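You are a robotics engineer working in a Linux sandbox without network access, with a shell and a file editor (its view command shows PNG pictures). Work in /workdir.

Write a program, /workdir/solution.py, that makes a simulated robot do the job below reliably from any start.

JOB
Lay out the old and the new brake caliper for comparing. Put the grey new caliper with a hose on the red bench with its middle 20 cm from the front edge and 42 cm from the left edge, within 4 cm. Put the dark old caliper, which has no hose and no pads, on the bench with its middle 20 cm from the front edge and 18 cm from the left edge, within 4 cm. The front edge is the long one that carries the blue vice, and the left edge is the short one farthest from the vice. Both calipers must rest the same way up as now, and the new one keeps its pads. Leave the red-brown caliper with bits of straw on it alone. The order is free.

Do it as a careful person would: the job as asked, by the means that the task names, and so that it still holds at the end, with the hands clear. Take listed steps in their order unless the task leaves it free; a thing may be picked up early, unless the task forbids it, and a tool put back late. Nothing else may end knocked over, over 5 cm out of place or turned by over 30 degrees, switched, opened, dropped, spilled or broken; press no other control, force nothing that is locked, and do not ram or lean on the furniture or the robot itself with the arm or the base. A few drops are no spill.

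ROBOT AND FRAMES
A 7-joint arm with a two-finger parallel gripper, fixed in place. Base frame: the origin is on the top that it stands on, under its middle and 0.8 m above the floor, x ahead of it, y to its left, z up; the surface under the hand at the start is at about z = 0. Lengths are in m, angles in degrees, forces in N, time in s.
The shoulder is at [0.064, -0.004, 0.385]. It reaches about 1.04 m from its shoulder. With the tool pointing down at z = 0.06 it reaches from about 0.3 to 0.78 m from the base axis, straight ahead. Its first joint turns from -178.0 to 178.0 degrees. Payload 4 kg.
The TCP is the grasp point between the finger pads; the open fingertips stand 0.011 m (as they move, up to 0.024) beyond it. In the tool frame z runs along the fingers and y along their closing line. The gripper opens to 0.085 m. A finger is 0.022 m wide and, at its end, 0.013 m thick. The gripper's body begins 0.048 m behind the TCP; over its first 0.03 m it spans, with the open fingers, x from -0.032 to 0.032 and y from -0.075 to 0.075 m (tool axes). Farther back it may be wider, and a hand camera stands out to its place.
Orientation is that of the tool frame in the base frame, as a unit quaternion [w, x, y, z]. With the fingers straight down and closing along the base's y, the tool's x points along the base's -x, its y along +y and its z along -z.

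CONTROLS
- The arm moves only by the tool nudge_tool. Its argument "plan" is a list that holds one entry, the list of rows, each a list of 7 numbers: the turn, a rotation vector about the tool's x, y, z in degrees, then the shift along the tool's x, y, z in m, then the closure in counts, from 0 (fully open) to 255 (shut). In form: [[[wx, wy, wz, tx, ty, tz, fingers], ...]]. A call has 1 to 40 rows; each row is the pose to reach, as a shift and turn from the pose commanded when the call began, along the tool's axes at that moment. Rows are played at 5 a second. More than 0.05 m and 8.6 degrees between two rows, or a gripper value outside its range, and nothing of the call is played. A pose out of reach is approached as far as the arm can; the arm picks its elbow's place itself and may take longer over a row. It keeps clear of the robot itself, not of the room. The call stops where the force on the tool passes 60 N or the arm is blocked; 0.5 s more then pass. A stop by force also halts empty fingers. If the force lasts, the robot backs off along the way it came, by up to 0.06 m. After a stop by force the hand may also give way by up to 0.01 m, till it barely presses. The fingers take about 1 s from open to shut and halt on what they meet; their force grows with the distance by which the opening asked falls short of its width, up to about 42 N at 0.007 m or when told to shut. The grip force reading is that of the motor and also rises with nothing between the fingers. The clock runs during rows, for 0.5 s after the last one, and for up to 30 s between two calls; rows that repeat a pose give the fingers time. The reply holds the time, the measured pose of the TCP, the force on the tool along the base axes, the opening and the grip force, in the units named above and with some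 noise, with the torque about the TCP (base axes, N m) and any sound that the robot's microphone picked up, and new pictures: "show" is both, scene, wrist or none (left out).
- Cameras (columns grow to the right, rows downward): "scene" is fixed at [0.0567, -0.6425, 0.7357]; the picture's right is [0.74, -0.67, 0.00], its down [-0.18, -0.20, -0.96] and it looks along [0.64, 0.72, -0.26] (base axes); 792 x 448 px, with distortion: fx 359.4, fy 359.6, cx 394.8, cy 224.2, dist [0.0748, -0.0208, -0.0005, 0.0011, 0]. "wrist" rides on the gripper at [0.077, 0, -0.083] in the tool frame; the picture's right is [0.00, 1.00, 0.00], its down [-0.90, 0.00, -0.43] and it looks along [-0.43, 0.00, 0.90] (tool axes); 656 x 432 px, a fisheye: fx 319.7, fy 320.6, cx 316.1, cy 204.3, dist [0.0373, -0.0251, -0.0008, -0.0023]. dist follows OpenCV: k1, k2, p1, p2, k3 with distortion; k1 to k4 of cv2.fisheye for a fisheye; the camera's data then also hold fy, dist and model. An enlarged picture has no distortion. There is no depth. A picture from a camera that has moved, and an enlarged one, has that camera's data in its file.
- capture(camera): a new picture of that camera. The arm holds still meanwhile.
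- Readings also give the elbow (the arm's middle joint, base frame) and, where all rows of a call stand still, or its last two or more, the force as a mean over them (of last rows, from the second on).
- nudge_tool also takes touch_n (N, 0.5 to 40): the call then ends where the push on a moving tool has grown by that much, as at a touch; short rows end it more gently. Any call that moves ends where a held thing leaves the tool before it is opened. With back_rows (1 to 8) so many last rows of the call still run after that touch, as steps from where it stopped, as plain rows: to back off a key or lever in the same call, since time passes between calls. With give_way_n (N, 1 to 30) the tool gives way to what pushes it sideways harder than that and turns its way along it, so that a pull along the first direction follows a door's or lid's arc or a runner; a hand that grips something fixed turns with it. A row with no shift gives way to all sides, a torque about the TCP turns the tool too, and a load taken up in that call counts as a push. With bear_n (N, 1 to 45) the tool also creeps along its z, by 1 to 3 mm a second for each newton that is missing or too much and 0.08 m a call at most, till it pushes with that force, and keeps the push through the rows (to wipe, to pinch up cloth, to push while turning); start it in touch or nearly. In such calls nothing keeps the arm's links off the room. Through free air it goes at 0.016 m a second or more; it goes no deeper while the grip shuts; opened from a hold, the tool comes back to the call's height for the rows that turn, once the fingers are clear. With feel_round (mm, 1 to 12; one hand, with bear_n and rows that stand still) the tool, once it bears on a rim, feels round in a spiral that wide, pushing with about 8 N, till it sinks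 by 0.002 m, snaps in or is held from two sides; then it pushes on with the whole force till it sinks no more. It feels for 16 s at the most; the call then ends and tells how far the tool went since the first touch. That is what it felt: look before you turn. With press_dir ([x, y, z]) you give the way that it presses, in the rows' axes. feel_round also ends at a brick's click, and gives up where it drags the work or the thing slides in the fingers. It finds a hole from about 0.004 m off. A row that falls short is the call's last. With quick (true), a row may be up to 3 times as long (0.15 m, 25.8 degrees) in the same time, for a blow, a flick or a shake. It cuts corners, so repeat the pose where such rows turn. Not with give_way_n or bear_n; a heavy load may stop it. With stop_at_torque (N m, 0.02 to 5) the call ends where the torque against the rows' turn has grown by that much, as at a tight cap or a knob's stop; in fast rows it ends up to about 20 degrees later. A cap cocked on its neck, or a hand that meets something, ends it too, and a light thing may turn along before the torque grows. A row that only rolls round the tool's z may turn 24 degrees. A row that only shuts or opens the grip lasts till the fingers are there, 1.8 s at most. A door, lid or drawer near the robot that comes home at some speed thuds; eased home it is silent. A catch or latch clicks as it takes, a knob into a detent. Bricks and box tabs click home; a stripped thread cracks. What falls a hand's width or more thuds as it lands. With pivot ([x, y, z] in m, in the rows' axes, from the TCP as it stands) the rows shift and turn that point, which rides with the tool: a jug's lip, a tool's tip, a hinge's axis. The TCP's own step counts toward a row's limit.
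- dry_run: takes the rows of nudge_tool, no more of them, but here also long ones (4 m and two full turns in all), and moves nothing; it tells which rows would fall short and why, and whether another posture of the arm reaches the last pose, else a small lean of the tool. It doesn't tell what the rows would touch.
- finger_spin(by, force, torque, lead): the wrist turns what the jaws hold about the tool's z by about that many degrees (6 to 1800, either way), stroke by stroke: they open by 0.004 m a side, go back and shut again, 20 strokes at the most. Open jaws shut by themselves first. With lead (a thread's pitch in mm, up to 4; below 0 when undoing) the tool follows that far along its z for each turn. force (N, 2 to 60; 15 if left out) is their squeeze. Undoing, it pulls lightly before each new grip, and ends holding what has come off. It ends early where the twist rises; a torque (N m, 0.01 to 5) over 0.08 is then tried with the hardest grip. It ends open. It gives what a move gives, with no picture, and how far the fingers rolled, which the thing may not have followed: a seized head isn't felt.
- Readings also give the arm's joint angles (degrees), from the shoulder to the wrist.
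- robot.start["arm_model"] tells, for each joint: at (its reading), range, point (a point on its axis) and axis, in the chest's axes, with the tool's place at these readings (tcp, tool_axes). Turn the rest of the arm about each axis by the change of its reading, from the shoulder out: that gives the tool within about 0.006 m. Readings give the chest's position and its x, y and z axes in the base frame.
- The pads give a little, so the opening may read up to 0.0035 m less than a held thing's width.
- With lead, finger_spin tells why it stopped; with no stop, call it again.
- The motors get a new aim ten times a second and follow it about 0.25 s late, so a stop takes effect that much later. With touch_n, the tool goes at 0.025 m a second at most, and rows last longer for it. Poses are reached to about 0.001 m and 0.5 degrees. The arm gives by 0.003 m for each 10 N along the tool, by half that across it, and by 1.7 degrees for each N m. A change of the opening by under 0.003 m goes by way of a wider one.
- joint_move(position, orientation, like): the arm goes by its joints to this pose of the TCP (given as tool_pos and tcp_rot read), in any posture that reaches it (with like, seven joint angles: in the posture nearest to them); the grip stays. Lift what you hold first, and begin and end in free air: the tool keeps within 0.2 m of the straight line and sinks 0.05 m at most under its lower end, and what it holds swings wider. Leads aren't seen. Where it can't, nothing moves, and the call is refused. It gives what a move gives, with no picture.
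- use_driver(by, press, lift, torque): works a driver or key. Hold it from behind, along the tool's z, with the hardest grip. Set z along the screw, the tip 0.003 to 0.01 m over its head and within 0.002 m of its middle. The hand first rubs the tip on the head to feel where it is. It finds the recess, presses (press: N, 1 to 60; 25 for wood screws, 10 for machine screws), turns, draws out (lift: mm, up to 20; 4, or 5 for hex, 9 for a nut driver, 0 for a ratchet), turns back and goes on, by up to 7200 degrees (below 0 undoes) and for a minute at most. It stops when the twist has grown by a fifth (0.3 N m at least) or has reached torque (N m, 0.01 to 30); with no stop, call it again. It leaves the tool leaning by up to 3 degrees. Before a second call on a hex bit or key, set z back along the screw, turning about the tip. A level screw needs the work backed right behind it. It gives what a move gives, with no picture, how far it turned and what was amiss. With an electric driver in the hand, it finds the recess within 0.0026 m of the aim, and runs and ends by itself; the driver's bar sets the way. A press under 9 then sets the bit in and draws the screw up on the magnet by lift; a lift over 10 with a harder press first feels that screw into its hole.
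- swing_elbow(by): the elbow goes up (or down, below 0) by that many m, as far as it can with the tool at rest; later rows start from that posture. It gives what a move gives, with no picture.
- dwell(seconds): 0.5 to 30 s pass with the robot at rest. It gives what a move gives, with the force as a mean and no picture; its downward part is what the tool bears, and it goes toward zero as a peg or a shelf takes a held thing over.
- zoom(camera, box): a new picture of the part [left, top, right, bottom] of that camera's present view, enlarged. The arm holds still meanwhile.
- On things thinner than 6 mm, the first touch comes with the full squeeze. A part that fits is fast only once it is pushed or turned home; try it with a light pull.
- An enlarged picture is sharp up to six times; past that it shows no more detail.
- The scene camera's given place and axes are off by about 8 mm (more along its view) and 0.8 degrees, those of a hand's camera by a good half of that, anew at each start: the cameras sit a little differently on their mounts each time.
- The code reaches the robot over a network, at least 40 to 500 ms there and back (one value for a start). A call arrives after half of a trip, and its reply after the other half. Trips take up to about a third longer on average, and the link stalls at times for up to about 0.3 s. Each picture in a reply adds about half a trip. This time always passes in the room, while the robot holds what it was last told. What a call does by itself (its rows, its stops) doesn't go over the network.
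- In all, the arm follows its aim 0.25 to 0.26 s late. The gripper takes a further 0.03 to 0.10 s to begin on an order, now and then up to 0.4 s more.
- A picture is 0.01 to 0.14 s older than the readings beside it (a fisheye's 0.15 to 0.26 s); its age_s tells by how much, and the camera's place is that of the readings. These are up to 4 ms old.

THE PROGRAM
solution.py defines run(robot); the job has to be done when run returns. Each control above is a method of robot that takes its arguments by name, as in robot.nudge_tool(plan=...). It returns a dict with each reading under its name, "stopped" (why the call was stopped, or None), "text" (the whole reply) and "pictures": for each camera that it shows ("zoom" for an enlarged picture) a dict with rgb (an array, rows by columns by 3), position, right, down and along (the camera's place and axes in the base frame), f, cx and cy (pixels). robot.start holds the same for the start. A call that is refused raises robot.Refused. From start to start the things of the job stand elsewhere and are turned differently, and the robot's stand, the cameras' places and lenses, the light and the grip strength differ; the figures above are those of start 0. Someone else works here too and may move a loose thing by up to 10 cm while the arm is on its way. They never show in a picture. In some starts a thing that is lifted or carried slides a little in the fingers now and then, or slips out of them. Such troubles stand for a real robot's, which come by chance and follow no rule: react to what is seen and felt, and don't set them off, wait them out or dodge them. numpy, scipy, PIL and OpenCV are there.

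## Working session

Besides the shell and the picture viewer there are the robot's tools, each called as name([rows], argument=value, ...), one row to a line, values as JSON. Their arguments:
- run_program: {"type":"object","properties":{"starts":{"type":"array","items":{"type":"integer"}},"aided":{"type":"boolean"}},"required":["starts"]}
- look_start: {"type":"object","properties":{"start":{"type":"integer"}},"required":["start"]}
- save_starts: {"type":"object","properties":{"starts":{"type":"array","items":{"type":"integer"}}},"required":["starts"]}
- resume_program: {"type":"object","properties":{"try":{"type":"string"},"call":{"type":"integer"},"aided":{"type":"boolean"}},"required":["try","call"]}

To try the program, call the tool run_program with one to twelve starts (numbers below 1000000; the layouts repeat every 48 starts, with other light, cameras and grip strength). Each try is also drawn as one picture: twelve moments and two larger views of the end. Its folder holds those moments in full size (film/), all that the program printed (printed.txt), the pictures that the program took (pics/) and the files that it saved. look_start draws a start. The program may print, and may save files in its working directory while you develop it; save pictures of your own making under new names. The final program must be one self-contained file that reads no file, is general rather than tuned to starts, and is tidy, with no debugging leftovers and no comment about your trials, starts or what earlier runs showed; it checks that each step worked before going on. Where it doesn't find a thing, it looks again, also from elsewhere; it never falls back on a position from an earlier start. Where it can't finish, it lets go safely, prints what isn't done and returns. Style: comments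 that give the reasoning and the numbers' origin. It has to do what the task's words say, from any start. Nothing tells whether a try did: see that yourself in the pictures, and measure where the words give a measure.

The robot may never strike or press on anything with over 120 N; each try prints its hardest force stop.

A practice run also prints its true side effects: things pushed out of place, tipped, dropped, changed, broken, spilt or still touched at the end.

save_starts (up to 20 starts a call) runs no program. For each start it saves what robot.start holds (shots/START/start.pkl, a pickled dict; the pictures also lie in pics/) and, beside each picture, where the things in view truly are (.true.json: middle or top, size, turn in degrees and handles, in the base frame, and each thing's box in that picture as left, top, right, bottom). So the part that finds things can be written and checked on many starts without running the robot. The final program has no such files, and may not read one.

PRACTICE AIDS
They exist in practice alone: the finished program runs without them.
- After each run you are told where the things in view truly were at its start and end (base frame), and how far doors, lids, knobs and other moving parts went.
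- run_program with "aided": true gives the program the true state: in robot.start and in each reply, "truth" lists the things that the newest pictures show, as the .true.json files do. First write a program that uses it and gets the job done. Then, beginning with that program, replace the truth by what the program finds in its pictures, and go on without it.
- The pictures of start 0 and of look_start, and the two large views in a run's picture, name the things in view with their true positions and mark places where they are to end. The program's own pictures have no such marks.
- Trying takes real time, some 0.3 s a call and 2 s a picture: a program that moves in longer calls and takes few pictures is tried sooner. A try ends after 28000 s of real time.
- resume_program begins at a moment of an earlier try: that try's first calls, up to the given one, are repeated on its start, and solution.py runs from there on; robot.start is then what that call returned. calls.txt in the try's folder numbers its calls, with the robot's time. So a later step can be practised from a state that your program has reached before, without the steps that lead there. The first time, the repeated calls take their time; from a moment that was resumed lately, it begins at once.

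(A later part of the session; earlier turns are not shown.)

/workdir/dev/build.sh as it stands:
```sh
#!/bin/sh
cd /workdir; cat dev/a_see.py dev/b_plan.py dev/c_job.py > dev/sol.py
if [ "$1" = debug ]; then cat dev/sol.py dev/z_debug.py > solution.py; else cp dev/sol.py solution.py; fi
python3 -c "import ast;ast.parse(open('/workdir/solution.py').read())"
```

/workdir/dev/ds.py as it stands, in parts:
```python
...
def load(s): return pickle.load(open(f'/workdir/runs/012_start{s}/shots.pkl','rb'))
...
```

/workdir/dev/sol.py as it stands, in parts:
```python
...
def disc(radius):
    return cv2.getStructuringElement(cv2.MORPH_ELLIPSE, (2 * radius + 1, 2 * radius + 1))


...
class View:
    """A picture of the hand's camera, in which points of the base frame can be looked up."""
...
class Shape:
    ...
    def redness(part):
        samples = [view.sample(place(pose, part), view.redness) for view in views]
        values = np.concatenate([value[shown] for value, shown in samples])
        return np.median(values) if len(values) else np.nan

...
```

```bash
cd /workdir; python3 - <<'EOF'
import pickle, numpy as np, glob
for d in ['runs/023_start25','runs/020_start3','runs/020_start28','runs/017_start33']:
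    L=pickle.load(open(d+'/log.pkl','rb')); print(d); tp=0
    for held,t,p,q,F,T,w,j,seen in L:
        if held and held.startswith('grey') and p[2]<0.08: print('  ',t,'dt %.1f'%(t-tp),'r %.3f'%np.hypot(p[0]-.06,p[1]),'z',p[2],np.round(F).tolist(),w,np.round(j).astype(int).tolist())
        tp=t
EOF
```

```text
runs/023_start25
   177.5 dt 3.9 r 0.640 z 0.0686 [12.0, -1.0, 14.0] 0.0589 [42, 69, -32, 61, 37, 58, 83]
   181.5 dt 4.0 r 0.603 z 0.0691 [16.0, -1.0, 18.0] 0.0589 [47, 65, -31, 72, 38, 52, 73]
   185.0 dt 3.5 r 0.559 z 0.0688 [10.0, 10.0, 13.0] 0.0589 [49, 61, -31, 84, 40, 45, 68]
   188.8 dt 3.8 r 0.486 z 0.0685 [6.0, 12.0, 17.0] 0.0589 [50, 55, -29, 100, 43, 34, 62]
   192.8 dt 4.0 r 0.408 z 0.0681 [6.0, 11.0, 18.0] 0.0591 [55, 49, -22, 116, 48, 22, 52]
   196.6 dt 3.8 r 0.348 z 0.0681 [15.0, 5.0, 20.0] 0.0595 [69, 45, -11, 127, 50, 11, 37]
   199.4 dt 2.8 r 0.321 z 0.0678 [15.0, 5.0, 20.0] 0.0595 [82, 44, -4, 132, 46, 5, 27]
   200.8 dt 1.4 r 0.318 z 0.0679 [16.0, 7.0, 19.0] 0.0595 [84, 44, -3, 132, 46, 4, 26]
   202.0 dt 1.2 r 0.318 z 0.0675 [-0.0, -0.0, 23.0] 0.0601 [81, 44, -6, 132, 46, 6, 27]
   203.6 dt 1.6 r 0.316 z 0.0677 [0.0, -0.0, -0.0] 0.0757 [79, 44, -9, 131, 46, 8, 28]
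runs/020_start3
   167.2 dt 3.8 r 0.642 z 0.0698 [11.0, -1.0, 12.0] 0.0584 [44, 68, -27, 60, 31, 58, 86]
   171.2 dt 4.0 r 0.606 z 0.0693 [14.0, 1.0, 15.0] 0.0584 [49, 64, -26, 70, 31, 51, 77]
   174.7 dt 3.5 r 0.561 z 0.0689 [9.0, 11.0, 15.0] 0.059 [52, 60, -26, 83, 33, 43, 73]
   178.5 dt 3.8 r 0.490 z 0.069 [8.0, 10.0, 17.0] 0.0584 [53, 54, -24, 100, 37, 32, 68]
   182.4 dt 3.9 r 0.412 z 0.0688 [7.0, 10.0, 17.0] 0.0589 [58, 48, -18, 115, 40, 20, 59]
   186.2 dt 3.8 r 0.352 z 0.0681 [14.0, 4.0, 21.0] 0.0592 [70, 45, -9, 126, 40, 11, 46]
   189.0 dt 2.8 r 0.324 z 0.0684 [13.0, 5.0, 19.0] 0.0592 [82, 44, -4, 131, 36, 6, 38]
   190.3 dt 1.3 r 0.321 z 0.0682 [14.0, 6.0, 18.0] 0.0592 [84, 44, -3, 132, 35, 5, 37]
   191.4 dt 1.1 r 0.321 z 0.0679 [-3.0, 1.0, 19.0] 0.0596 [81, 44, -6, 131, 36, 7, 38]
   192.9 dt 1.5 r 0.318 z 0.0701 [-1.0, -0.0, -0.0] 0.0762 [80, 44, -7, 130, 36, 9, 39]
runs/020_start28
   166.9 dt 3.7 r 0.604 z 0.07 [13.0, 1.0, 17.0] 0.0579 [38, 65, -30, 72, 36, 51, 83]
   170.7 dt 3.8 r 0.563 z 0.0702 [14.0, 1.0, 16.0] 0.0579 [44, 60, -28, 82, 36, 45, 73]
   173.6 dt 2.9 r 0.520 z 0.0699 [10.0, 9.0, 18.0] 0.0579 [45, 57, -30, 93, 41, 39, 76]
   176.8 dt 3.2 r 0.465 z 0.0698 [9.0, 10.0, 18.0] 0.0579 [46, 54, -29, 104, 47, 33, 77]
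   180.2 dt 3.4 r 0.400 z 0.0698 [7.0, 8.0, 18.0] 0.0579 [50, 49, -26, 117, 53, 24, 72]
   183.7 dt 3.5 r 0.343 z 0.0689 [12.0, 8.0, 24.0] 0.0589 [60, 46, -18, 128, 62, 14, 63]
   187.2 dt 3.5 r 0.301 z 0.0693 [10.0, 6.0, 21.0] 0.0585 [80, 43, -5, 135, 68, 4, 51]
   188.2 dt 1.0 r 0.298 z 0.0692 [11.0, 5.0, 16.0] 0.0585 [83, 43, -3, 135, 68, 3, 50]
   189.5 dt 1.3 r 0.295 z 0.0694 [11.0, 6.0, 21.0] 0.0585 [85, 43, -2, 136, 68, 2, 50]
   190.6 dt 1.1 r 0.295 z 0.0692 [0.0, 1.0, 21.0] 0.0585 [83, 43, -4, 136, 68, 3, 50]
   192.1 dt 1.5 r 0.295 z 0.0689 [0.0, 0.0, -0.0] 0.0764 [81, 44, -7, 135, 68, 5, 51]
runs/017_start33
   186.5 dt 3.7 r 0.541 z 0.0676 [9.0, -9.0, 13.0] 0.0599 [17, 56, 16, 88, -21, 38, 122]
   189.7 dt 3.2 r 0.496 z 0.0672 [12.0, 2.0, 12.0] 0.0599 [20, 52, 13, 99, -20, 30, 128]
   192.3 dt 2.6 r 0.447 z 0.0675 [11.0, 1.0, 17.0] 0.0603 [16, 48, 6, 109, -14, 21, 139]
   195.1 dt 2.8 r 0.397 z 0.0673 [13.0, -0.0, 20.0] 0.0599 [16, 46, 3, 119, -10, 14, 149]
   198.4 dt 3.3 r 0.339 z 0.0672 [12.0, -2.0, 19.0] 0.0605 [21, 44, 2, 129, -7, 6, 149]
   201.9 dt 3.5 r 0.292 z 0.0671 [-5.0, 4.0, 4.0] 0.0605 [29, 43, 0, 136, -4, 0, 148]
   202.9 dt 1.0 r 0.292 z 0.0671 [-7.0, 4.0, 5.0] 0.0605 [29, 43, 0, 136, -4, 0, 148]
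   205.1 dt 2.2 r 0.292 z 0.0673 [1.0, 0.0, 1.0] 0.0757 [29, 43, 0, 136, -4, 0, 148]
   317.6 dt 3.4 r 0.285 z 0.0655 [12.0, -7.0, 15.0] 0.0616 [40, 44, 1, 138, 3, -2, 140]
   320.4 dt 2.8 r 0.268 z 0.0656 [16.0, -5.0, 18.0] 0.0616 [52, 44, 2, 141, 8, -5, 144]
   321.6 dt 1.2 r 0.263 z 0.0655 [15.0, -0.0, 17.0] 0.0616 [54, 44, 2, 142, 8, -6, 143]
   322.6 dt 1.0 r 0.263 z 0.0652 [0.0, -3.0, 19.0] 0.0616 [52, 44, 1, 141, 8, -5, 143]
   324.0 dt 1.4 r 0.263 z 0.0642 [1.0, -0.0, -0.0] 0.0764 [52, 44, 1, 141, 8, -6, 143]
```

```bash
cd /workdir; cat > solution.py <<'EOF'
def run(robot):
    print(robot.start["text"][:1200])
    for t in robot.start.get("truth", []):
        if "caliper" in t["name"] and "size" in t: print(t["name"], t.get("centre"), t.get("yaw"), t.get("tilt"))
    robot.capture(camera="scene"); robot.capture(camera="wrist")
EOF
```

```text
(no output)
```

resume_program(try="runs/022_start25", call=81, aided=true)

```text
start 25: the program ran to its end; ended at 196 s after 2 calls; force stops 0; side effects: new right is still touched; right hose is still touched; right hose end is still touched; picture: runs/024_start25/film.png
truly, at the start (base frame, m): grey-brown brake caliper middle [0.455, 0.534, 0.036], turned -111.0 degrees; red workbench top top [0.23, -0.15, 0.0], turned -90.0 degrees; old dirty brake caliper middle [0.151, 0.568, 0.036], turned 73.0 degrees; spray button middle [0.391, 0.673, 0.214], slid to -0.0 (shut 0.0, open 0.003); old dirty brake caliper piston middle [0.151, 0.567, 0.037], slid to 0.0084 (shut 0.0, open 0.016); old dirty brake caliper left sleeve middle [0.112, 0.528, 0.035], slid to 0.0 (shut 0.0, open 0.058); old dirty brake caliper right sleeve middle [0.141, 0.622, 0.035], slid to 0.0 (shut 0.0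, open 0.058); clean new outer brake pad middle [0.392, 0.557, 0.041], turned -111.0 degrees; old dirty brake caliper bleed screw middle [0.089, 0.609, 0.039], turned to 0.0 degrees (shut 0.0, open 90.0); brake cleaner can middle [0.391, 0.673, 0.103], turned -160.0 degrees; clean new inner brake pad middle [0.437, 0.541, 0.041], turned -111.0 degrees; black charger clamp middle [0.447, 0.396, 0.012], turned 56.0 degrees; red charger clamp middle [0.593, 0.502, 0.235], turned 25.0 degrees; red clamp lever middle [0.59, 0.501, 0.208], turned to 5.7 degrees (shut 0.0, open 24.0); hose fitting middle [0.522, 0.506, 0.061], turned to 0.0 degrees (shut 0.0, open 10.0); brake hose middle [0.531, 0.514, 0.071], turned to 0.1 degrees (shut 0.0, open 50.0)
truly, at the end (base frame, m): grey-brown brake caliper middle [0.168, 0.433, 0.036], turned 155.0 degrees; red workbench top top [0.23, -0.15, 0.0], turned -90.0 degrees; old dirty brake caliper middle [0.067, 0.577, 0.036], turned 144.0 degrees; brake hose middle [0.155, 0.334, 0.086], turned to 1.1 degrees (shut 0.0, open 50.0); brake hose middle [0.149, 0.347, 0.079], turned to 9.7 degrees (shut 0.0, open 50.0); brake hose middle [0.16, 0.321, 0.092], turned to 4.9 degrees (shut 0.0, open 50.0); brake hose middle [0.143, 0.358, 0.071], turned to -3.8 degrees (shut 0.0, open 50.0); brake hose middle [0.168, 0.308, 0.097], turned to 0.6 degrees (shut 0.0, open 50.0); grey-brown brake caliper bleed screw middle [0.158, 0.359, 0.039], turned to 0.0 degrees (shut 0.0, open 90.0); hose fitting middle [0.135, 0.368, 0.061], turned to 0.0 degrees (shut 0.0, open 10.0); grey-brown brake caliper left sleeve middle [0.202, 0.389, 0.035], slid to 0.0 (shut 0.0, open 0.058); brake hose middle [0.204, 0.276, 0.101], turned to 0.2 degrees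 (shut 0.0, open 50.0); grey-brown brake caliper right sleeve middle [0.113, 0.431, 0.035], slid to 0.0 (shut 0.0, open 0.058); clean new inner brake pad middle [0.176, 0.45, 0.041], turned 155.0 degrees; clean new outer brake pad middle [0.196, 0.493, 0.041], turned 155.0 degrees; old dirty brake caliper left sleeve middle [0.092, 0.527, 0.035], slid to -0.0 (shut 0.0, open 0.058)
truly, parts that move: spray button slides from 0 (shut) to 3 (open) mm: -0 at the start, -0 to -0 on the way, -0 at the end; old dirty brake caliper piston slides from 0 (shut) to 16 (open) mm: 8.4 at the start, 8.4 to 8.4 on the way, 8.4 at the end; old dirty brake caliper left sleeve slides from 0 (shut) to 58 (open) mm: 0 at the start, 0 to 0 on the way, -0 at the end; old dirty brake caliper right sleeve slides from 0 (shut) to 58 (open) mm: 0 at the start, 0 to 0 on the way, 0 at the end; old dirty brake caliper bleed screw turns from 0 (shut) to 90 (open) degrees: 0 at the start, 0 to 0 on the way, 0 at the end; red clamp lever turns from 0 (shut) to 24 (open) degrees: 5.7 at the start, 5.7 to 11.8 on the way, 11.8 at the end; hose fitting turns from 0 (shut) to 10 (open) degrees: 0 at the start, 0 to 0 on the way, 0 at the end; brake hose turns from 0 (shut) to 50 (open) degrees: 0.1 at the start, 0.1 to 0.1 on the way, 0.1 at the end
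time: 194.8
tool_pos: [0.1608, 0.3349, 0.07]
tcp_rot: [0.014, 0.17, 0.985, 0.029]
ft_force: [13.7, 4.7, 25.4]
ft_torque: [0.94, -0.34, -0.57]
width: 0.058
gripper_force: 11.1
joint angles: [69.9, 43.8, -5.8, 128.7, 50.8, 6.8, 36.0]
elbow: [0.1658, 0.269, 0.6886]
joints allow a turn about the tool's z of: [340.0, -160.0]
chest position: [-0.0001, -0.0002, 0.3848]
chest axes: [[1.0, 0.0, 0.0001], [0.0, 1.0, 0.0003], [-0.0001, -0.0003, 1.0]]
grey-brown brake caliper [0.168, 0.433, 0.036] 155.0 0
old dirty brake caliper [0.067, 0.577, 0.036] 144.0 0
```

```bash
cd /workdir; dev/build.sh; cmp solution.py runs/022_start25/solution.py && echo same
```

```text
same
```

run_program(starts=[26,27,29,30,34,37])

```text
start 26: the program ran to its end; ended at 205 s after 91 calls; force stops 0; side effects: none; picture: runs/025_start26/film.png
truly, at the start (base frame, m): grey-brown brake caliper middle [0.454, 0.534, 0.036], turned -110.0 degrees; red workbench top top [0.23, -0.15, 0.0], turned -90.0 degrees; old dirty brake caliper middle [0.191, 0.568, 0.036], turned -78.0 degrees; red charger clamp middle [0.593, 0.502, 0.235], turned 25.0 degrees; spray button middle [0.391, 0.673, 0.214], slid to -0.0 (shut 0.0, open 0.003); red clamp lever middle [0.59, 0.501, 0.208], turned to 5.7 degrees (shut 0.0, open 24.0); old dirty brake caliper bleed screw middle [0.265, 0.561, 0.039], turned to 0.0 degrees (shut 0.0, open 90.0); black charger clamp middle [0.447, 0.396, 0.012], turned 56.0 degrees; clean new outer brake pad middle [0.392, 0.557, 0.041], turned -110.0 degrees; black clamp lever middle [0.47, 0.379, 0.012], turned to -0.0 degrees (shut 0.0, open 24.0); clean new inner brake pad middle [0.436, 0.541, 0.041], turned -110.0 degrees; red clamp lead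 middle [0.439, 0.334, -0.009]; old dirty brake caliper piston middle [0.19, 0.568, 0.037], slid to 0.0084 (shut 0.0, open 0.016); hose fitting middle [0.522, 0.506, 0.061], turned to 0.0 degrees (shut 0.0, open 10.0); brake hose middle [0.531, 0.514, 0.071], turned to 0.1 degrees (shut 0.0, open 50.0); brake hose middle [0.542, 0.52, 0.08], turned to -0.0 degrees (shut 0.0, open 50.0)
truly, at the end (base frame, m): grey-brown brake caliper middle [0.055, 0.33, 0.036], turned -111.0 degrees; red workbench top top [0.23, -0.15, 0.0], turned -90.0 degrees; old dirty brake caliper middle [0.051, 0.573, 0.036], turned -78.0 degrees; brake hose middle [0.22, 0.354, 0.111], turned to -0.0 degrees (shut 0.0, open 50.0); brake hose middle [0.182, 0.325, 0.101], turned to 0.5 degrees (shut 0.0, open 50.0); brake hose middle [0.169, 0.32, 0.095], turned to -0.1 degrees (shut 0.0, open 50.0); brake hose middle [0.155, 0.317, 0.088], turned to 0.5 degrees (shut 0.0, open 50.0); brake hose middle [0.142, 0.314, 0.08], turned to -0.1 degrees (shut 0.0, open 50.0); brake hose middle [0.131, 0.308, 0.071], turned to 0.5 degrees (shut 0.0, open 50.0); clean new outer brake pad middle [-0.007, 0.354, 0.041], turned -111.0 degrees; clean new inner brake pad middle [0.037, 0.337, 0.041], turned -111.0 degrees; grey-brown brake caliper left sleeve middle [0.096, 0.366, 0.035], slid to -0.0 (shut 0.0, open 0.058); hose fitting middle [0.122, 0.301, 0.061], turned to 0.0 degrees (shut 0.0, open 10.0); old dirty brake caliper piston middle [0.05, 0.573, 0.037], slid to 0.0084 (shut 0.0, open 0.016); old dirty brake caliper bleed screw middle [0.125, 0.566, 0.039], turned to 0.0 degrees (shut 0.0, open 90.0); grey-brown brake caliper bleed screw middle [0.13, 0.324, 0.039], turned to 0.0 degrees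 (shut 0.0, open 90.0)
truly, parts that move: spray button slides from 0 (shut) to 3 (open) mm: -0 at the start, -0 to -0 on the way, -0 at the end; red clamp lever turns from 0 (shut) to 24 (open) degrees: 5.7 at the start, 5.7 to 5.7 on the way, 5.7 at the end; old dirty brake caliper bleed screw turns from 0 (shut) to 90 (open) degrees: 0 at the start, 0 to 0 on the way, 0 at the end; black clamp lever turns from 0 (shut) to 24 (open) degrees: -0 at the start, -0 to -0 on the way, -0 at the end; old dirty brake caliper piston slides from 0 (shut) to 16 (open) mm: 8.4 at the start, 8.4 to 8.4 on the way, 8.4 at the end; hose fitting turns from 0 (shut) to 10 (open) degrees: 0 at the start, 0 to 0 on the way, 0 at the end; brake hose turns from 0 (shut) to 50 (open) degrees: 0.1 at the start, 0.1 to 0.3 on the way, 0.3 at the end; brake hose turns from 0 (shut) to 50 (open) degrees: -0 at the start, -0.1 to -0 on the way, -0.1 at the end
The old caliper lies upright 4 mm from its place.
The new caliper lies upright 3 mm from its place.

start 27: the program ran to its end; ended at 202 s after 90 calls; force stops 0; side effects: none; picture: runs/025_start27/film.png
truly, at the start (base frame, m): grey-brown brake caliper middle [0.455, 0.534, 0.036], turned -111.0 degrees; red workbench top top [0.23, -0.15, 0.0], turned -90.0 degrees; old dirty brake caliper middle [0.171, 0.572, 0.036], turned -45.0 degrees; red charger clamp middle [0.593, 0.502, 0.235], turned 25.0 degrees; red clamp lever middle [0.59, 0.501, 0.208], turned to 5.7 degrees (shut 0.0, open 24.0); car battery middle [0.535, 0.135, 0.096], turned -90.0 degrees; black clamp lever middle [0.47, 0.379, 0.012], turned to -0.0 degrees (shut 0.0, open 24.0); black charger clamp middle [0.447, 0.396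, 0.012], turned 56.0 degrees; red clamp lead middle [0.439, 0.334, -0.009]; hose fitting middle [0.522, 0.506, 0.061], turned to 0.0 degrees (shut 0.0, open 10.0); brake hose middle [0.531, 0.514, 0.071], turned to 0.1 degrees (shut 0.0, open 50.0); brake hose middle [0.542, 0.52, 0.08], turned to -0.0 degrees (shut 0.0, open 50.0); brake hose middle [0.555, 0.523, 0.088], turned to 0.1 degrees (shut 0.0, open 50.0); brake hose middle [0.569, 0.526, 0.095], turned to -0.0 degrees (shut 0.0, open 50.0); brake hose middle [0.582, 0.531, 0.1], turned to 0.1 degrees (shut 0.0, open 50.0); clean new inner brake pad middle [0.437, 0.541, 0.041], turned -111.0 degrees
truly, at the end (base frame, m): grey-brown brake caliper middle [0.057, 0.331, 0.036], turned -111.0 degrees; red workbench top top [0.23, -0.15, 0.0], turned -90.0 degrees; old dirty brake caliper middle [0.057, 0.573, 0.036], turned -76.0 degrees; brake hose middle [0.222, 0.356, 0.111], turned to -0.0 degrees (shut 0.0, open 50.0); brake hose middle [0.184, 0.326, 0.101], turned to 0.5 degrees (shut 0.0, open 50.0); brake hose middle [0.171, 0.322, 0.095], turned to -0.1 degrees (shut 0.0, open 50.0); brake hose middle [0.157, 0.319, 0.088], turned to 0.4 degrees (shut 0.0, open 50.0); brake hose middle [0.144, 0.316, 0.08], turned to -0.1 degrees (shut 0.0, open 50.0); brake hose middle [0.133, 0.31, 0.071], turned to 0.5 degrees (shut 0.0, open 50.0); clean new outer brake pad middle [-0.005, 0.356, 0.041], turned -111.0 degrees; clean new inner brake pad middle [0.039, 0.338, 0.041], turned -111.0 degrees; old dirty brake caliper right sleeve middle [0.093, 0.532, 0.035], slid to -0.0 (shut 0.0, open 0.058); grey-brown brake caliper left sleeve middle [0.098, 0.368, 0.035], slid to -0.0 (shut 0.0, open 0.058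); hose fitting middle [0.124, 0.303, 0.061], turned to 0.0 degrees (shut 0.0, open 10.0); old dirty brake caliper piston middle [0.056, 0.572, 0.037], slid to 0.0084 (shut 0.0, open 0.016); old dirty brake caliper bleed screw middle [0.131, 0.569, 0.039], turned to 0.0 degrees (shut 0.0, open 90.0)
truly, parts that move: red clamp lever turns from 0 (shut) to 24 (open) degrees: 5.7 at the start, 5.7 to 5.7 on the way, 5.7 at the end; black clamp lever turns from 0 (shut) to 24 (open) degrees: -0 at the start, -0 to -0 on the way, -0 at the end; hose fitting turns from 0 (shut) to 10 (open) degrees: 0 at the start, 0 to 0 on the way, 0 at the end; brake hose turns from 0 (shut) to 50 (open) degrees: 0.1 at the start, 0.1 to 0.2 on the way, 0.2 at the end; brake hose turns from 0 (shut) to 50 (open) degrees: -0 at the start, -0.1 to -0 on the way, -0.1 at the end; brake hose turns from 0 (shut) to 50 (open) degrees: 0.1 at the start, 0.1 to 0.1 on the way, 0.1 at the end; brake hose turns from 0 (shut) to 50 (open) degrees: -0 at the start, -0 to -0 on the way, -0 at the end; brake hose turns from 0 (shut) to 50 (open) degrees: 0.1 at the start, 0.1 to 0.2 on the way, 0.2 at the end
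The old caliper lies upright 6 mm from its place.
The new caliper lies upright 4 mm from its place.

start 29: the program ran to its end; ended at 211 s after 91 calls; force stops 0; side effects: none; picture: runs/025_start29/film.png
truly, at the start (base frame, m): grey-brown brake caliper middle [0.454, 0.534, 0.036], turned -110.0 degrees; red workbench top top [0.23, -0.15, 0.0], turned -90.0 degrees; old dirty brake caliper middle [0.226, 0.582, 0.036], turned 4.0 degrees; red charger clamp middle [0.593, 0.502, 0.235], turned 25.0 degrees; red clamp lever middle [0.59, 0.501, 0.208], turned to 5.7 degrees (shut 0.0, open 24.0); spray button middle [0.391, 0.673, 0.214], slid to -0.0 (shut 0.0, open 0.003); black charger clamp middle [0.447, 0.396, 0.012], turned 56.0 degrees; black clamp lever middle [0.47, 0.379, 0.012], turned to -0.0 degrees (shut 0.0, open 24.0); clean new outer brake pad middle [0.392, 0.557, 0.041], turned -110.0 degrees; red clamp lead middle [0.439, 0.334, -0.009]; clean new inner brake pad middle [0.436, 0.541, 0.041], turned -110.0 degrees; hose fitting middle [0.522, 0.506, 0.061], turned to 0.0 degrees (shut 0.0, open 10.0); brake hose middle [0.531, 0.514, 0.071], turned to 0.1 degrees (shut 0.0, open 50.0); old dirty brake caliper piston middle [0.226, 0.581, 0.037], slid to 0.0084 (shut 0.0, open 0.016); brake hose middle [0.542, 0.52, 0.08], turned to -0.0 degrees (shut 0.0, open 50.0); brake hose middle [0.555, 0.523, 0.088], turned to 0.1 degrees (shut 0.0, open 50.0)
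truly, at the end (base frame, m): grey-brown brake caliper middle [0.053, 0.329, 0.036], turned -112.0 degrees; red workbench top top [0.23, -0.15, 0.0], turned -90.0 degrees; old dirty brake caliper middle [0.055, 0.572, 0.036], turned -70.0 degrees; brake hose middle [0.217, 0.353, 0.111], turned to -0.0 degrees (shut 0.0, open 50.0); brake hose middle [0.18, 0.323, 0.101], turned to 0.5 degrees (shut 0.0, open 50.0); brake hose middle [0.166, 0.319, 0.095], turned to -0.2 degrees (shut 0.0, open 50.0); brake hose middle [0.153, 0.316, 0.088], turned to 0.4 degrees (shut 0.0, open 50.0); brake hose middle [0.139, 0.313, 0.08], turned to -0.0 degrees (shut 0.0, open 50.0); brake hose middle [0.129, 0.308, 0.071], turned to 0.5 degrees (shut 0.0, open 50.0); clean new outer brake pad middle [-0.009, 0.353, 0.041], turned -112.0 degrees; clean new inner brake pad middle [0.035, 0.336, 0.041], turned -112.0 degrees; grey-brown brake caliper left sleeve middle [0.094, 0.365, 0.035], slid to -0.0 (shut 0.0, open 0.058); hose fitting middle [0.119, 0.3, 0.061], turned to 0.0 degrees (shut 0.0, open 10.0); old dirty brake caliper piston middle [0.055, 0.572, 0.037], slid to 0.0084 (shut 0.0, open 0.016); grey-brown brake caliper bleed screw middle [0.127, 0.323, 0.039], turned to 0.0 degrees (shut 0.0, open 90.0); old dirty brake caliper bleed screw middle [0.13, 0.575, 0.039], turned to 0.0 degrees (shut 0.0, open 90.0)
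truly, parts that move: red clamp lever turns from 0 (shut) to 24 (open) degrees: 5.7 at the start, 5.7 to 5.7 on the way, 5.7 at the end; spray button slides from 0 (shut) to 3 (open) mm: -0 at the start, -0 to -0 on the way, -0 at the end; black clamp lever turns from 0 (shut) to 24 (open) degrees: -0 at the start, -0 to -0 on the way, -0 at the end; hose fitting turns from 0 (shut) to 10 (open) degrees: 0 at the start, 0 to 0 on the way, 0 at the end; brake hose turns from 0 (shut) to 50 (open) degrees: 0.1 at the start, 0.1 to 0.3 on the way, 0.3 at the end; old dirty brake caliper piston slides from 0 (shut) to 16 (open) mm: 8.4 at the start, 8.4 to 8.4 on the way, 8.4 at the end; brake hose turns from 0 (shut) to 50 (open) degrees: -0 at the start, -0.1 to -0 on the way, -0.1 at the end; brake hose turns from 0 (shut) to 50 (open) degrees: 0.1 at the start, 0.1 to 0.1 on the way, 0.1 at the end
The old caliper lies upright 5 mm from its place.
The new caliper lies upright 1 mm from its place.

start 30: the program ran to its end; ended at 208 s after 88 calls; force stops 0; side effects: none; picture: runs/025_start30/film.png
truly, at the start (base frame, m): grey-brown brake caliper middle [0.455, 0.534, 0.036], turned -111.0 degrees; red workbench top top [0.23, -0.15, 0.0], turned -90.0 degrees; old dirty brake caliper middle [0.165, 0.561, 0.036], turned -125.0 degrees; old dirty brake caliper bleed screw middle [0.211, 0.502, 0.039], turned to 0.0 degrees (shut 0.0, open 90.0); spray button middle [0.391, 0.673, 0.214], slid to -0.0 (shut 0.0, open 0.003); old dirty brake caliper piston middle [0.165, 0.561, 0.037], slid to 0.0084 (shut 0.0, open 0.016); clean new outer brake pad middle [0.392, 0.557, 0.041], turned -111.0 degrees; brake cleaner can middle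 [0.391, 0.673, 0.103], turned -160.0 degrees; clean new inner brake pad middle [0.437, 0.541, 0.041], turned -111.0 degrees; red charger clamp middle [0.593, 0.502, 0.235], turned 25.0 degrees; black charger clamp middle [0.447, 0.396, 0.012], turned 56.0 degrees; red clamp lever middle [0.59, 0.501, 0.208], turned to 5.7 degrees (shut 0.0, open 24.0); hose fitting middle [0.522, 0.506, 0.061], turned to 0.0 degrees (shut 0.0, open 10.0); brake hose middle [0.531, 0.514, 0.071], turned to 0.1 degrees (shut 0.0, open 50.0); brake hose middle [0.542, 0.52, 0.08], turned to -0.0 degrees (shut 0.0, open 50.0); black clamp lever middle [0.47, 0.379, 0.012], turned to -0.0 degrees (shut 0.0, open 24.0)
truly, at the end (base frame, m): grey-brown brake caliper middle [0.055, 0.328, 0.036], turned -111.0 degrees; red workbench top top [0.23, -0.15, 0.0], turned -90.0 degrees; old dirty brake caliper middle [0.054, 0.57, 0.036], turned -125.0 degrees; brake hose middle [0.22, 0.353, 0.111], turned to -0.0 degrees (shut 0.0, open 50.0); brake hose middle [0.182, 0.323, 0.101], turned to 0.5 degrees (shut 0.0, open 50.0); brake hose middle [0.169, 0.319, 0.095], turned to -0.1 degrees (shut 0.0, open 50.0); brake hose middle [0.155, 0.316, 0.088], turned to 0.5 degrees (shut 0.0, open 50.0); brake hose middle [0.142, 0.313, 0.08], turned to -0.1 degrees (shut 0.0, open 50.0); old dirty brake caliper bleed screw middle [0.099, 0.511, 0.039], turned to 0.0 degrees (shut 0.0, open 90.0); brake hose middle [0.131, 0.307, 0.071], turned to 0.6 degrees (shut 0.0, open 50.0); clean new outer brake pad middle [-0.007, 0.352, 0.041], turned -111.0 degrees; clean new inner brake pad middle [0.037, 0.335, 0.041], turned -111.0 degrees; grey-brown brake caliper left sleeve middle [0.096, 0.365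, 0.035], slid to -0.0 (shut 0.0, open 0.058); hose fitting middle [0.122, 0.3, 0.061], turned to 0.0 degrees (shut 0.0, open 10.0); old dirty brake caliper piston middle [0.053, 0.571, 0.037], slid to 0.0084 (shut 0.0, open 0.016); grey-brown brake caliper bleed screw middle [0.13, 0.323, 0.039], turned to -0.0 degrees (shut 0.0, open 90.0)
truly, parts that move: old dirty brake caliper bleed screw turns from 0 (shut) to 90 (open) degrees: 0 at the start, 0 to 0 on the way, 0 at the end; spray button slides from 0 (shut) to 3 (open) mm: -0 at the start, -0 to -0 on the way, -0 at the end; old dirty brake caliper piston slides from 0 (shut) to 16 (open) mm: 8.4 at the start, 8.4 to 8.4 on the way, 8.4 at the end; red clamp lever turns from 0 (shut) to 24 (open) degrees: 5.7 at the start, 5.7 to 5.7 on the way, 5.7 at the end; hose fitting turns from 0 (shut) to 10 (open) degrees: 0 at the start, 0 to 0 on the way, 0 at the end; brake hose turns from 0 (shut) to 50 (open) degrees: 0.1 at the start, 0.1 to 0.3 on the way, 0.3 at the end; brake hose turns from 0 (shut) to 50 (open) degrees: -0 at the start, -0 to -0 on the way, -0 at the end; black clamp lever turns from 0 (shut) to 24 (open) degrees: -0 at the start, -0 to -0 on the way, -0 at the end
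The old caliper lies upright 3 mm from its place.
The new caliper lies upright 3 mm from its place.

start 34: the program ran to its end; ended at 215 s after 92 calls; force stops 0; side effects: none; picture: runs/025_start34/film.png
truly, at the start (base frame, m): grey-brown brake caliper middle [0.455, 0.534, 0.036], turned -111.0 degrees; red workbench top top [0.23, -0.15, 0.0], turned -90.0 degrees; old dirty brake caliper middle [0.156, 0.592, 0.036], turned 101.0 degrees; old dirty brake caliper piston middle [0.157, 0.592, 0.037], slid to 0.0084 (shut 0.0, open 0.016); old dirty brake caliper bleed screw middle [0.082, 0.601, 0.039], turned to 0.0 degrees (shut 0.0, open 90.0); spray button middle [0.391, 0.673, 0.214], slid to -0.0 (shut 0.0, open 0.003); brake cleaner can middle [0.391, 0.673, 0.103], turned -160.0 degrees; clean new outer brake pad middle [0.392, 0.557, 0.041], turned -111.0 degrees; clean new inner brake pad middle [0.437, 0.541, 0.041], turned -111.0 degrees
truly, at the end (base frame, m): grey-brown brake caliper middle [0.055, 0.33, 0.036], turned -111.0 degrees; red workbench top top [0.23, -0.15, 0.0], turned -90.0 degrees; old dirty brake caliper middle [0.056, 0.573, 0.036], turned 164.0 degrees; brake hose middle [0.219, 0.355, 0.111], turned to -0.0 degrees (shut 0.0, open 50.0); brake hose middle [0.182, 0.325, 0.101], turned to 0.5 degrees (shut 0.0, open 50.0); brake hose middle [0.168, 0.321, 0.095], turned to -0.2 degrees (shut 0.0, open 50.0); brake hose middle [0.154, 0.318, 0.088], turned to 0.5 degrees (shut 0.0, open 50.0); brake hose middle [0.141, 0.315, 0.08], turned to -0.2 degrees (shut 0.0, open 50.0); old dirty brake caliper bleed screw middle [0.015, 0.511, 0.039], turned to 0.0 degrees (shut 0.0, open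 90.0); brake hose middle [0.131, 0.309, 0.071], turned to 0.6 degrees (shut 0.0, open 50.0); clean new outer brake pad middle [-0.007, 0.355, 0.041], turned -111.0 degrees; clean new inner brake pad middle [0.037, 0.337, 0.041], turned -111.0 degrees; grey-brown brake caliper left sleeve middle [0.096, 0.367, 0.035], slid to -0.0 (shut 0.0, open 0.058); hose fitting middle [0.121, 0.302, 0.061], turned to 0.0 degrees (shut 0.0, open 10.0); old dirty brake caliper piston middle [0.056, 0.574, 0.037], slid to 0.0084 (shut 0.0, open 0.016); grey-brown brake caliper bleed screw middle [0.129, 0.325, 0.039], turned to 0.0 degrees (shut 0.0, open 90.0)
truly, parts that move: old dirty brake caliper piston slides from 0 (shut) to 16 (open) mm: 8.4 at the start, 8.4 to 8.4 on the way, 8.4 at the end; old dirty brake caliper bleed screw turns from 0 (shut) to 90 (open) degrees: 0 at the start, 0 to 0 on the way, 0 at the end; spray button slides from 0 (shut) to 3 (open) mm: -0 at the start, -0 to -0 on the way, -0 at the end; red clamp lever turns from 0 (shut) to 24 (open) degrees: 5.7 at the start, 5.7 to 5.7 on the way, 5.7 at the end; black clamp lever turns from 0 (shut) to 24 (open) degrees: -0 at the start, -0 to -0 on the way, -0 at the end; old dirty brake caliper left sleeve slides from 0 (shut) to 58 (open) mm: 0 at the start, 0 to 0 on the way, 0 at the end; old dirty brake caliper right sleeve slides from 0 (shut) to 58 (open) mm: 0 at the start, 0 to 0 on the way, 0 at the end; hose fitting turns from 0 (shut) to 10 (open) degrees: 0 at the start, 0 to 0 on the way, 0 at the end
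The old caliper lies upright 6 mm from its place.
The new caliper lies upright 3 mm from its place.

start 37: the program ran to its end; ended at 196 s after 92 calls; force stops 0; side effects: none; picture: runs/025_start37/film.png
truly, at the start (base frame, m): grey-brown brake caliper middle [0.454, 0.484, 0.036], turned -111.0 degrees; red workbench top top [0.23, -0.2, 0.0], turned -90.0 degrees; old dirty brake caliper middle [0.184, 0.518, 0.036], turned -75.0 degrees; red charger clamp middle [0.593, 0.452, 0.235], turned 25.0 degrees; red clamp lever middle [0.59, 0.451, 0.208], turned to 5.7 degrees (shut 0.0, open 24.0); black charger clamp middle [0.447, 0.346, 0.012], turned 56.0 degrees; black clamp lever middle [0.47, 0.329, 0.012], turned to -0.0 degrees (shut 0.0, open 24.0); red clamp lead middle [0.439, 0.284, -0.009]; car battery middle [0.535, 0.085, 0.096], turned -90.0 degrees; hose fitting middle [0.522, 0.456, 0.061], turned to 0.0 degrees (shut 0.0, open 10.0); brake hose middle [0.531, 0.464, 0.071], turned to 0.1 degrees (shut 0.0, open 50.0); brake hose middle [0.542, 0.47, 0.08], turned to -0.0 degrees (shut 0.0, open 50.0); clean new inner brake pad middle [0.437, 0.491, 0.041], turned -111.0 degrees; brake hose middle [0.555, 0.473, 0.088], turned to 0.1 degrees (shut 0.0, open 50.0); clean new outer brake pad middle [0.392, 0.507, 0.041], turned -111.0 degrees; brake hose middle [0.569, 0.476, 0.095], turned to -0.0 degrees (shut 0.0, open 50.0)
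truly, at the end (base frame, m): grey-brown brake caliper middle [0.053, 0.281, 0.036], turned -51.0 degrees; red workbench top top [0.23, -0.2, 0.0], turned -90.0 degrees; old dirty brake caliper middle [0.058, 0.521, 0.036], turned -75.0 degrees; brake hose middle [0.112, 0.436, 0.111], turned to -0.0 degrees (shut 0.0, open 50.0); brake hose middle [0.12, 0.389, 0.101], turned to 0.5 degrees (shut 0.0, open 50.0); brake hose middle [0.117, 0.375, 0.095], turned to -0.2 degrees (shut 0.0, open 50.0); brake hose middle [0.112, 0.362, 0.088], turned to 0.5 degrees (shut 0.0, open 50.0); brake hose middle [0.109, 0.349, 0.08], turned to -0.1 degrees (shut 0.0, open 50.0); brake hose middle [0.108, 0.337, 0.071], turned to 0.6 degrees (shut 0.0, open 50.0); hose fitting middle [0.11, 0.325, 0.061], turned to 0.0 degrees (shut 0.0, open 10.0); grey-brown brake caliper bleed screw middle [0.094, 0.343, 0.039], turned to 0.0 degrees (shut 0.0, open 90.0); grey-brown brake caliper left sleeve middle [0.041, 0.335, 0.035], slid to -0.0 (shut 0.0, open 0.058); clean new inner brake pad middle [0.038, 0.269, 0.041], turned -51.0 degrees; old dirty brake caliper piston middle [0.057, 0.52, 0.037], slid to 0.0084 (shut 0.0, open 0.016); old dirty brake caliper bleed screw middle [0.132, 0.518, 0.039], turned to 0.0 degrees (shut 0.0, open 90.0); clean new outer brake pad middle [0.001, 0.239, 0.041], turned -51.0 degrees
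truly, parts that move: red clamp lever turns from 0 (shut) to 24 (open) degrees: 5.7 at the start, 5.7 to 5.7 on the way, 5.7 at the end; black clamp lever turns from 0 (shut) to 24 (open) degrees: -0 at the start, -0 to -0 on the way, -0 at the end; hose fitting turns from 0 (shut) to 10 (open) degrees: 0 at the start, 0 to 0 on the way, 0 at the end; brake hose turns from 0 (shut) to 50 (open) degrees: 0.1 at the start, 0.1 to 0.2 on the way, 0.2 at the end; brake hose turns from 0 (shut) to 50 (open) degrees: -0 at the start, -0 to -0 on the way, -0 at the end; brake hose turns from 0 (shut) to 50 (open) degrees: 0.1 at the start, 0.1 to 0.1 on the way, 0.1 at the end; brake hose turns from 0 (shut) to 50 (open) degrees: -0 at the start, -0 to -0 on the way, -0 at the end; spray button slides from 0 (shut) to 3 (open) mm: -0 at the start, -0 to -0 on the way, -0 at the end
The old caliper lies upright 7 mm from its place.
The new caliper lies upright 3 mm from its place.
```

save_starts(starts=[48,49,50,51,52,53,54,55,56,57,58,59,60,61,62,63,64,65,66,67])

```text
shots/48: start.pkl, pics/000_scene.true.json, pics/000_wrist.true.json
shots/49: start.pkl, pics/000_scene.true.json, pics/000_wrist.true.json
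shots/50: start.pkl, pics/000_scene.true.json, pics/000_wrist.true.json
shots/51: start.pkl, pics/000_scene.true.json, pics/000_wrist.true.json
shots/52: start.pkl, pics/000_scene.true.json, pics/000_wrist.true.json
shots/53: start.pkl, pics/000_scene.true.json, pics/000_wrist.true.json
shots/54: start.pkl, pics/000_scene.true.json, pics/000_wrist.true.json
shots/55: start.pkl, pics/000_scene.true.json, pics/000_wrist.true.json
shots/56: start.pkl, pics/000_scene.true.json, pics/000_wrist.true.json
shots/57: start.pkl, pics/000_scene.true.json, pics/000_wrist.true.json
shots/58: start.pkl, pics/000_scene.true.json, pics/000_wrist.true.json
shots/59: start.pkl, pics/000_scene.true.json, pics/000_wrist.true.json
shots/60: start.pkl, pics/000_scene.true.json, pics/000_wrist.true.json
shots/61: start.pkl, pics/000_scene.true.json, pics/000_wrist.true.json
shots/62: start.pkl, pics/000_scene.true.json, pics/000_wrist.true.json
shots/63: start.pkl, pics/000_scene.true.json, pics/000_wrist.true.json
shots/64: start.pkl, pics/000_scene.true.json, pics/000_wrist.true.json
shots/65: start.pkl, pics/000_scene.true.json, pics/000_wrist.true.json
shots/66: start.pkl, pics/000_scene.true.json, pics/000_wrist.true.json
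shots/67: start.pkl, pics/000_scene.true.json, pics/000_wrist.true.json
```

save_starts(starts=[68,69,70,71,72,73,74,75,76,77,78,79,80,81,82,83,84,85,86,87])

```text
shots/68: start.pkl, pics/000_scene.true.json, pics/000_wrist.true.json
shots/69: start.pkl, pics/000_scene.true.json, pics/000_wrist.true.json
shots/70: start.pkl, pics/000_scene.true.json, pics/000_wrist.true.json
shots/71: start.pkl, pics/000_scene.true.json, pics/000_wrist.true.json
shots/72: start.pkl, pics/000_scene.true.json, pics/000_wrist.true.json
shots/73: start.pkl, pics/000_scene.true.json, pics/000_wrist.true.json
shots/74: start.pkl, pics/000_scene.true.json, pics/000_wrist.true.json
shots/75: start.pkl, pics/000_scene.true.json, pics/000_wrist.true.json
shots/76: start.pkl, pics/000_scene.true.json, pics/000_wrist.true.json
shots/77: start.pkl, pics/000_scene.true.json, pics/000_wrist.true.json
shots/78: start.pkl, pics/000_scene.true.json, pics/000_wrist.true.json
shots/79: start.pkl, pics/000_scene.true.json, pics/000_wrist.true.json
shots/80: start.pkl, pics/000_scene.true.json, pics/000_wrist.true.json
shots/81: start.pkl, pics/000_scene.true.json, pics/000_wrist.true.json
shots/82: start.pkl, pics/000_scene.true.json, pics/000_wrist.true.json
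shots/83: start.pkl, pics/000_scene.true.json, pics/000_wrist.true.json
shots/84: start.pkl, pics/000_scene.true.json, pics/000_wrist.true.json
shots/85: start.pkl, pics/000_scene.true.json, pics/000_wrist.true.json
shots/86: start.pkl, pics/000_scene.true.json, pics/000_wrist.true.json
shots/87: start.pkl, pics/000_scene.true.json, pics/000_wrist.true.json
```

save_starts(starts=[96,97,98,99,100,101,102,103,104,105,106,107,108,109,110,111,112,113,114,115])

```text
shots/96: start.pkl, pics/000_scene.true.json, pics/000_wrist.true.json
shots/97: start.pkl, pics/000_scene.true.json, pics/000_wrist.true.json
shots/98: start.pkl, pics/000_scene.true.json, pics/000_wrist.true.json
shots/99: start.pkl, pics/000_scene.true.json, pics/000_wrist.true.json
shots/100: start.pkl, pics/000_scene.true.json, pics/000_wrist.true.json
shots/101: start.pkl, pics/000_scene.true.json, pics/000_wrist.true.json
shots/102: start.pkl, pics/000_scene.true.json, pics/000_wrist.true.json
shots/103: start.pkl, pics/000_scene.true.json, pics/000_wrist.true.json
shots/104: start.pkl, pics/000_scene.true.json, pics/000_wrist.true.json
shots/105: start.pkl, pics/000_scene.true.json, pics/000_wrist.true.json
shots/106: start.pkl, pics/000_scene.true.json, pics/000_wrist.true.json
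shots/107: start.pkl, pics/000_scene.true.json, pics/000_wrist.true.json
shots/108: start.pkl, pics/000_scene.true.json, pics/000_wrist.true.json
shots/109: start.pkl, pics/000_scene.true.json, pics/000_wrist.true.json
shots/110: start.pkl, pics/000_scene.true.json, pics/000_wrist.true.json
shots/111: start.pkl, pics/000_scene.true.json, pics/000_wrist.true.json
shots/112: start.pkl, pics/000_scene.true.json, pics/000_wrist.true.json
shots/113: start.pkl, pics/000_scene.true.json, pics/000_wrist.true.json
shots/114: start.pkl, pics/000_scene.true.json, pics/000_wrist.true.json
shots/115: start.pkl, pics/000_scene.true.json, pics/000_wrist.true.json
```

save_starts(starts=[116,117,118,119,120,121,122,123,124,125,126,127,128,129,130,131,132,133,134,135])

```text
shots/116: start.pkl, pics/000_scene.true.json, pics/000_wrist.true.json
shots/117: start.pkl, pics/000_scene.true.json, pics/000_wrist.true.json
shots/118: start.pkl, pics/000_scene.true.json, pics/000_wrist.true.json
shots/119: start.pkl, pics/000_scene.true.json, pics/000_wrist.true.json
shots/120: start.pkl, pics/000_scene.true.json, pics/000_wrist.true.json
shots/121: start.pkl, pics/000_scene.true.json, pics/000_wrist.true.json
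shots/122: start.pkl, pics/000_scene.true.json, pics/000_wrist.true.json
shots/123: start.pkl, pics/000_scene.true.json, pics/000_wrist.true.json
shots/124: start.pkl, pics/000_scene.true.json, pics/000_wrist.true.json
shots/125: start.pkl, pics/000_scene.true.json, pics/000_wrist.true.json
shots/126: start.pkl, pics/000_scene.true.json, pics/000_wrist.true.json
shots/127: start.pkl, pics/000_scene.true.json, pics/000_wrist.true.json
shots/128: start.pkl, pics/000_scene.true.json, pics/000_wrist.true.json
shots/129: start.pkl, pics/000_scene.true.json, pics/000_wrist.true.json
shots/130: start.pkl, pics/000_scene.true.json, pics/000_wrist.true.json
shots/131: start.pkl, pics/000_scene.true.json, pics/000_wrist.true.json
shots/132: start.pkl, pics/000_scene.true.json, pics/000_wrist.true.json
shots/133: start.pkl, pics/000_scene.true.json, pics/000_wrist.true.json
shots/134: start.pkl, pics/000_scene.true.json, pics/000_wrist.true.json
shots/135: start.pkl, pics/000_scene.true.json, pics/000_wrist.true.json
```

```bash
cd /workdir; cat > dev/t21.py <<'EOF'
import sys,pickle,glob; sys.path.insert(0,'/workdir/dev')
from sol import *
rows=[]
for d in glob.glob('/workdir/shots/*'):
    n=int(d.split('/')[-1]); s=pickle.load(open(d+'/start.pkl','rb')); p=s['pictures']['wrist']
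    v=View(p,np.eye(3),np.zeros(6)); rgb=p['rgb'].astype(float)
    m=cv2.erode(np.uint8(v.redness>0.17),disc(4))>0; m[240:]=0
    if m.sum()<500: print('little red',n,m.sum()); continue
    b=rgb[m]; fl=rgb[(v.redness<0.1)&(v.light>np.log(200))]
    g=rgb[...,1].astype(np.float32); noise=np.std((g-cv2.medianBlur(g,3))[m])
    rows.append((n,np.median(b[:,0]),np.median(v.redness[m]),np.percentile(v.redness[m],5),np.median((fl[:,0]-fl[:,1])/(fl[:,0]+fl[:,1])),np.median((fl[:,2]-fl[:,0])/(fl[:,0]+fl[:,2])),noise,(b[:,0]>250).mean(),s['tool_pos'][2],p['f']))
R=np.array(rows); names=['benchR','redness','red5','castRG','castBR','noise','clip','z','f']
ran=set(list(range(0,35))+[37])
for i,k in enumerate(names,1):
    o=R[np.argsort(R[:,i])]; r=o[[int(x) in ran for x in o[:,0]]]
    print(k,'ran range %.3f..%.3f'%(r[0,i],r[-1,i]),'| low',[(int(a[0]),round(float(a[i]),3)) for a in o[:3]],'| high',[(int(a[0]),round(float(a[i]),3)) for a in o[-3:]])
EOF
python3 dev/t21.py
```

```text
benchR ran range 122.000..223.000 | low [(116, 100.0), (66, 112.0), (69, 116.0)] | high [(22, 222.0), (8, 223.0), (128, 226.0)]
redness ran range 0.320..0.386 | low [(66, 0.229), (105, 0.305), (56, 0.317)] | high [(28, 0.383), (5, 0.386), (78, 0.387)]
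red5 ran range 0.212..0.283 | low [(66, 0.191), (129, 0.208), (12, 0.212)] | high [(15, 0.283), (57, 0.284), (103, 0.3)]
castRG ran range -0.047..nan | low [(66, -0.217), (105, -0.075), (76, -0.05)] | high [(21, nan), (123, nan), (109, nan)]
castBR ran range 0.016..nan | low [(78, -0.009), (80, 0.003), (22, 0.016)] | high [(119, nan), (36, nan), (67, nan)]
noise ran range 0.742..1.415 | low [(133, 0.74), (78, 0.741), (31, 0.742)] | high [(7, 1.415), (123, 1.479), (65, 1.49)]
clip ran range 0.000..0.125 | low [(3, 0.0), (83, 0.0), (84, 0.0)] | high [(8, 0.091), (22, 0.125), (128, 0.18)]
z ran range 0.251..0.359 | low [(14, 0.251), (65, 0.251), (86, 0.251)] | high [(123, 0.357), (130, 0.358), (18, 0.359)]
f ran range 319.700..319.700 | low [(3, 319.7), (83, 319.7), (84, 319.7)] | high [(28, 319.7), (82, 319.7), (34, 319.7)]/workdir/dev/t21.py:11: RuntimeWarning: invalid value encountered in divide
  rows.append((n,np.median(b[:,0]),np.median(v.redness[m]),np.percentile(v.redness[m],5),np.median((fl[:,0]-fl[:,1])/(fl[:,0]+fl[:,1])),np.median((fl[:,2]-fl[:,0])/(fl[:,0]+fl[:,2])),noise,(b[:,0]>250).mean(),s['tool_pos'][2],p['f']))
```

```bash
cd /workdir; python3 - <<'EOF'
import cv2, numpy as np
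ims=[]
for n in (66,105,116,128,78,65):
    im=cv2.resize(cv2.imread(f'shots/{n}/pics/000_wrist.png'),(492,324)); cv2.putText(im,str(n),(30,30),0,1,(0,255,255),2); ims.append(im)
cv2.imwrite('view/a.png',np.vstack([np.hstack(ims[:3]),np.hstack(ims[3:])]))
EOF
```

```text
(no output)
```

View /workdir/view/a.png

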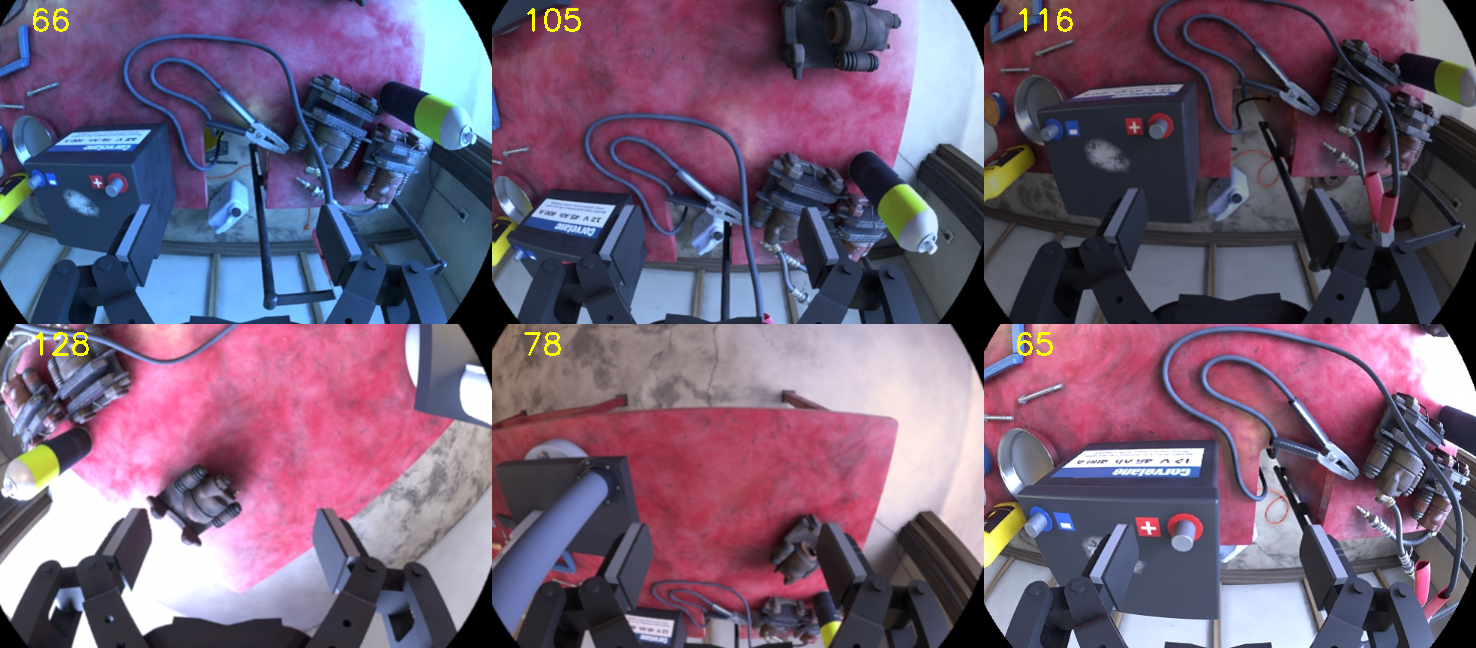

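```bash
cd /workdir; dev/build.sh debug
```

```text
(no output)
```

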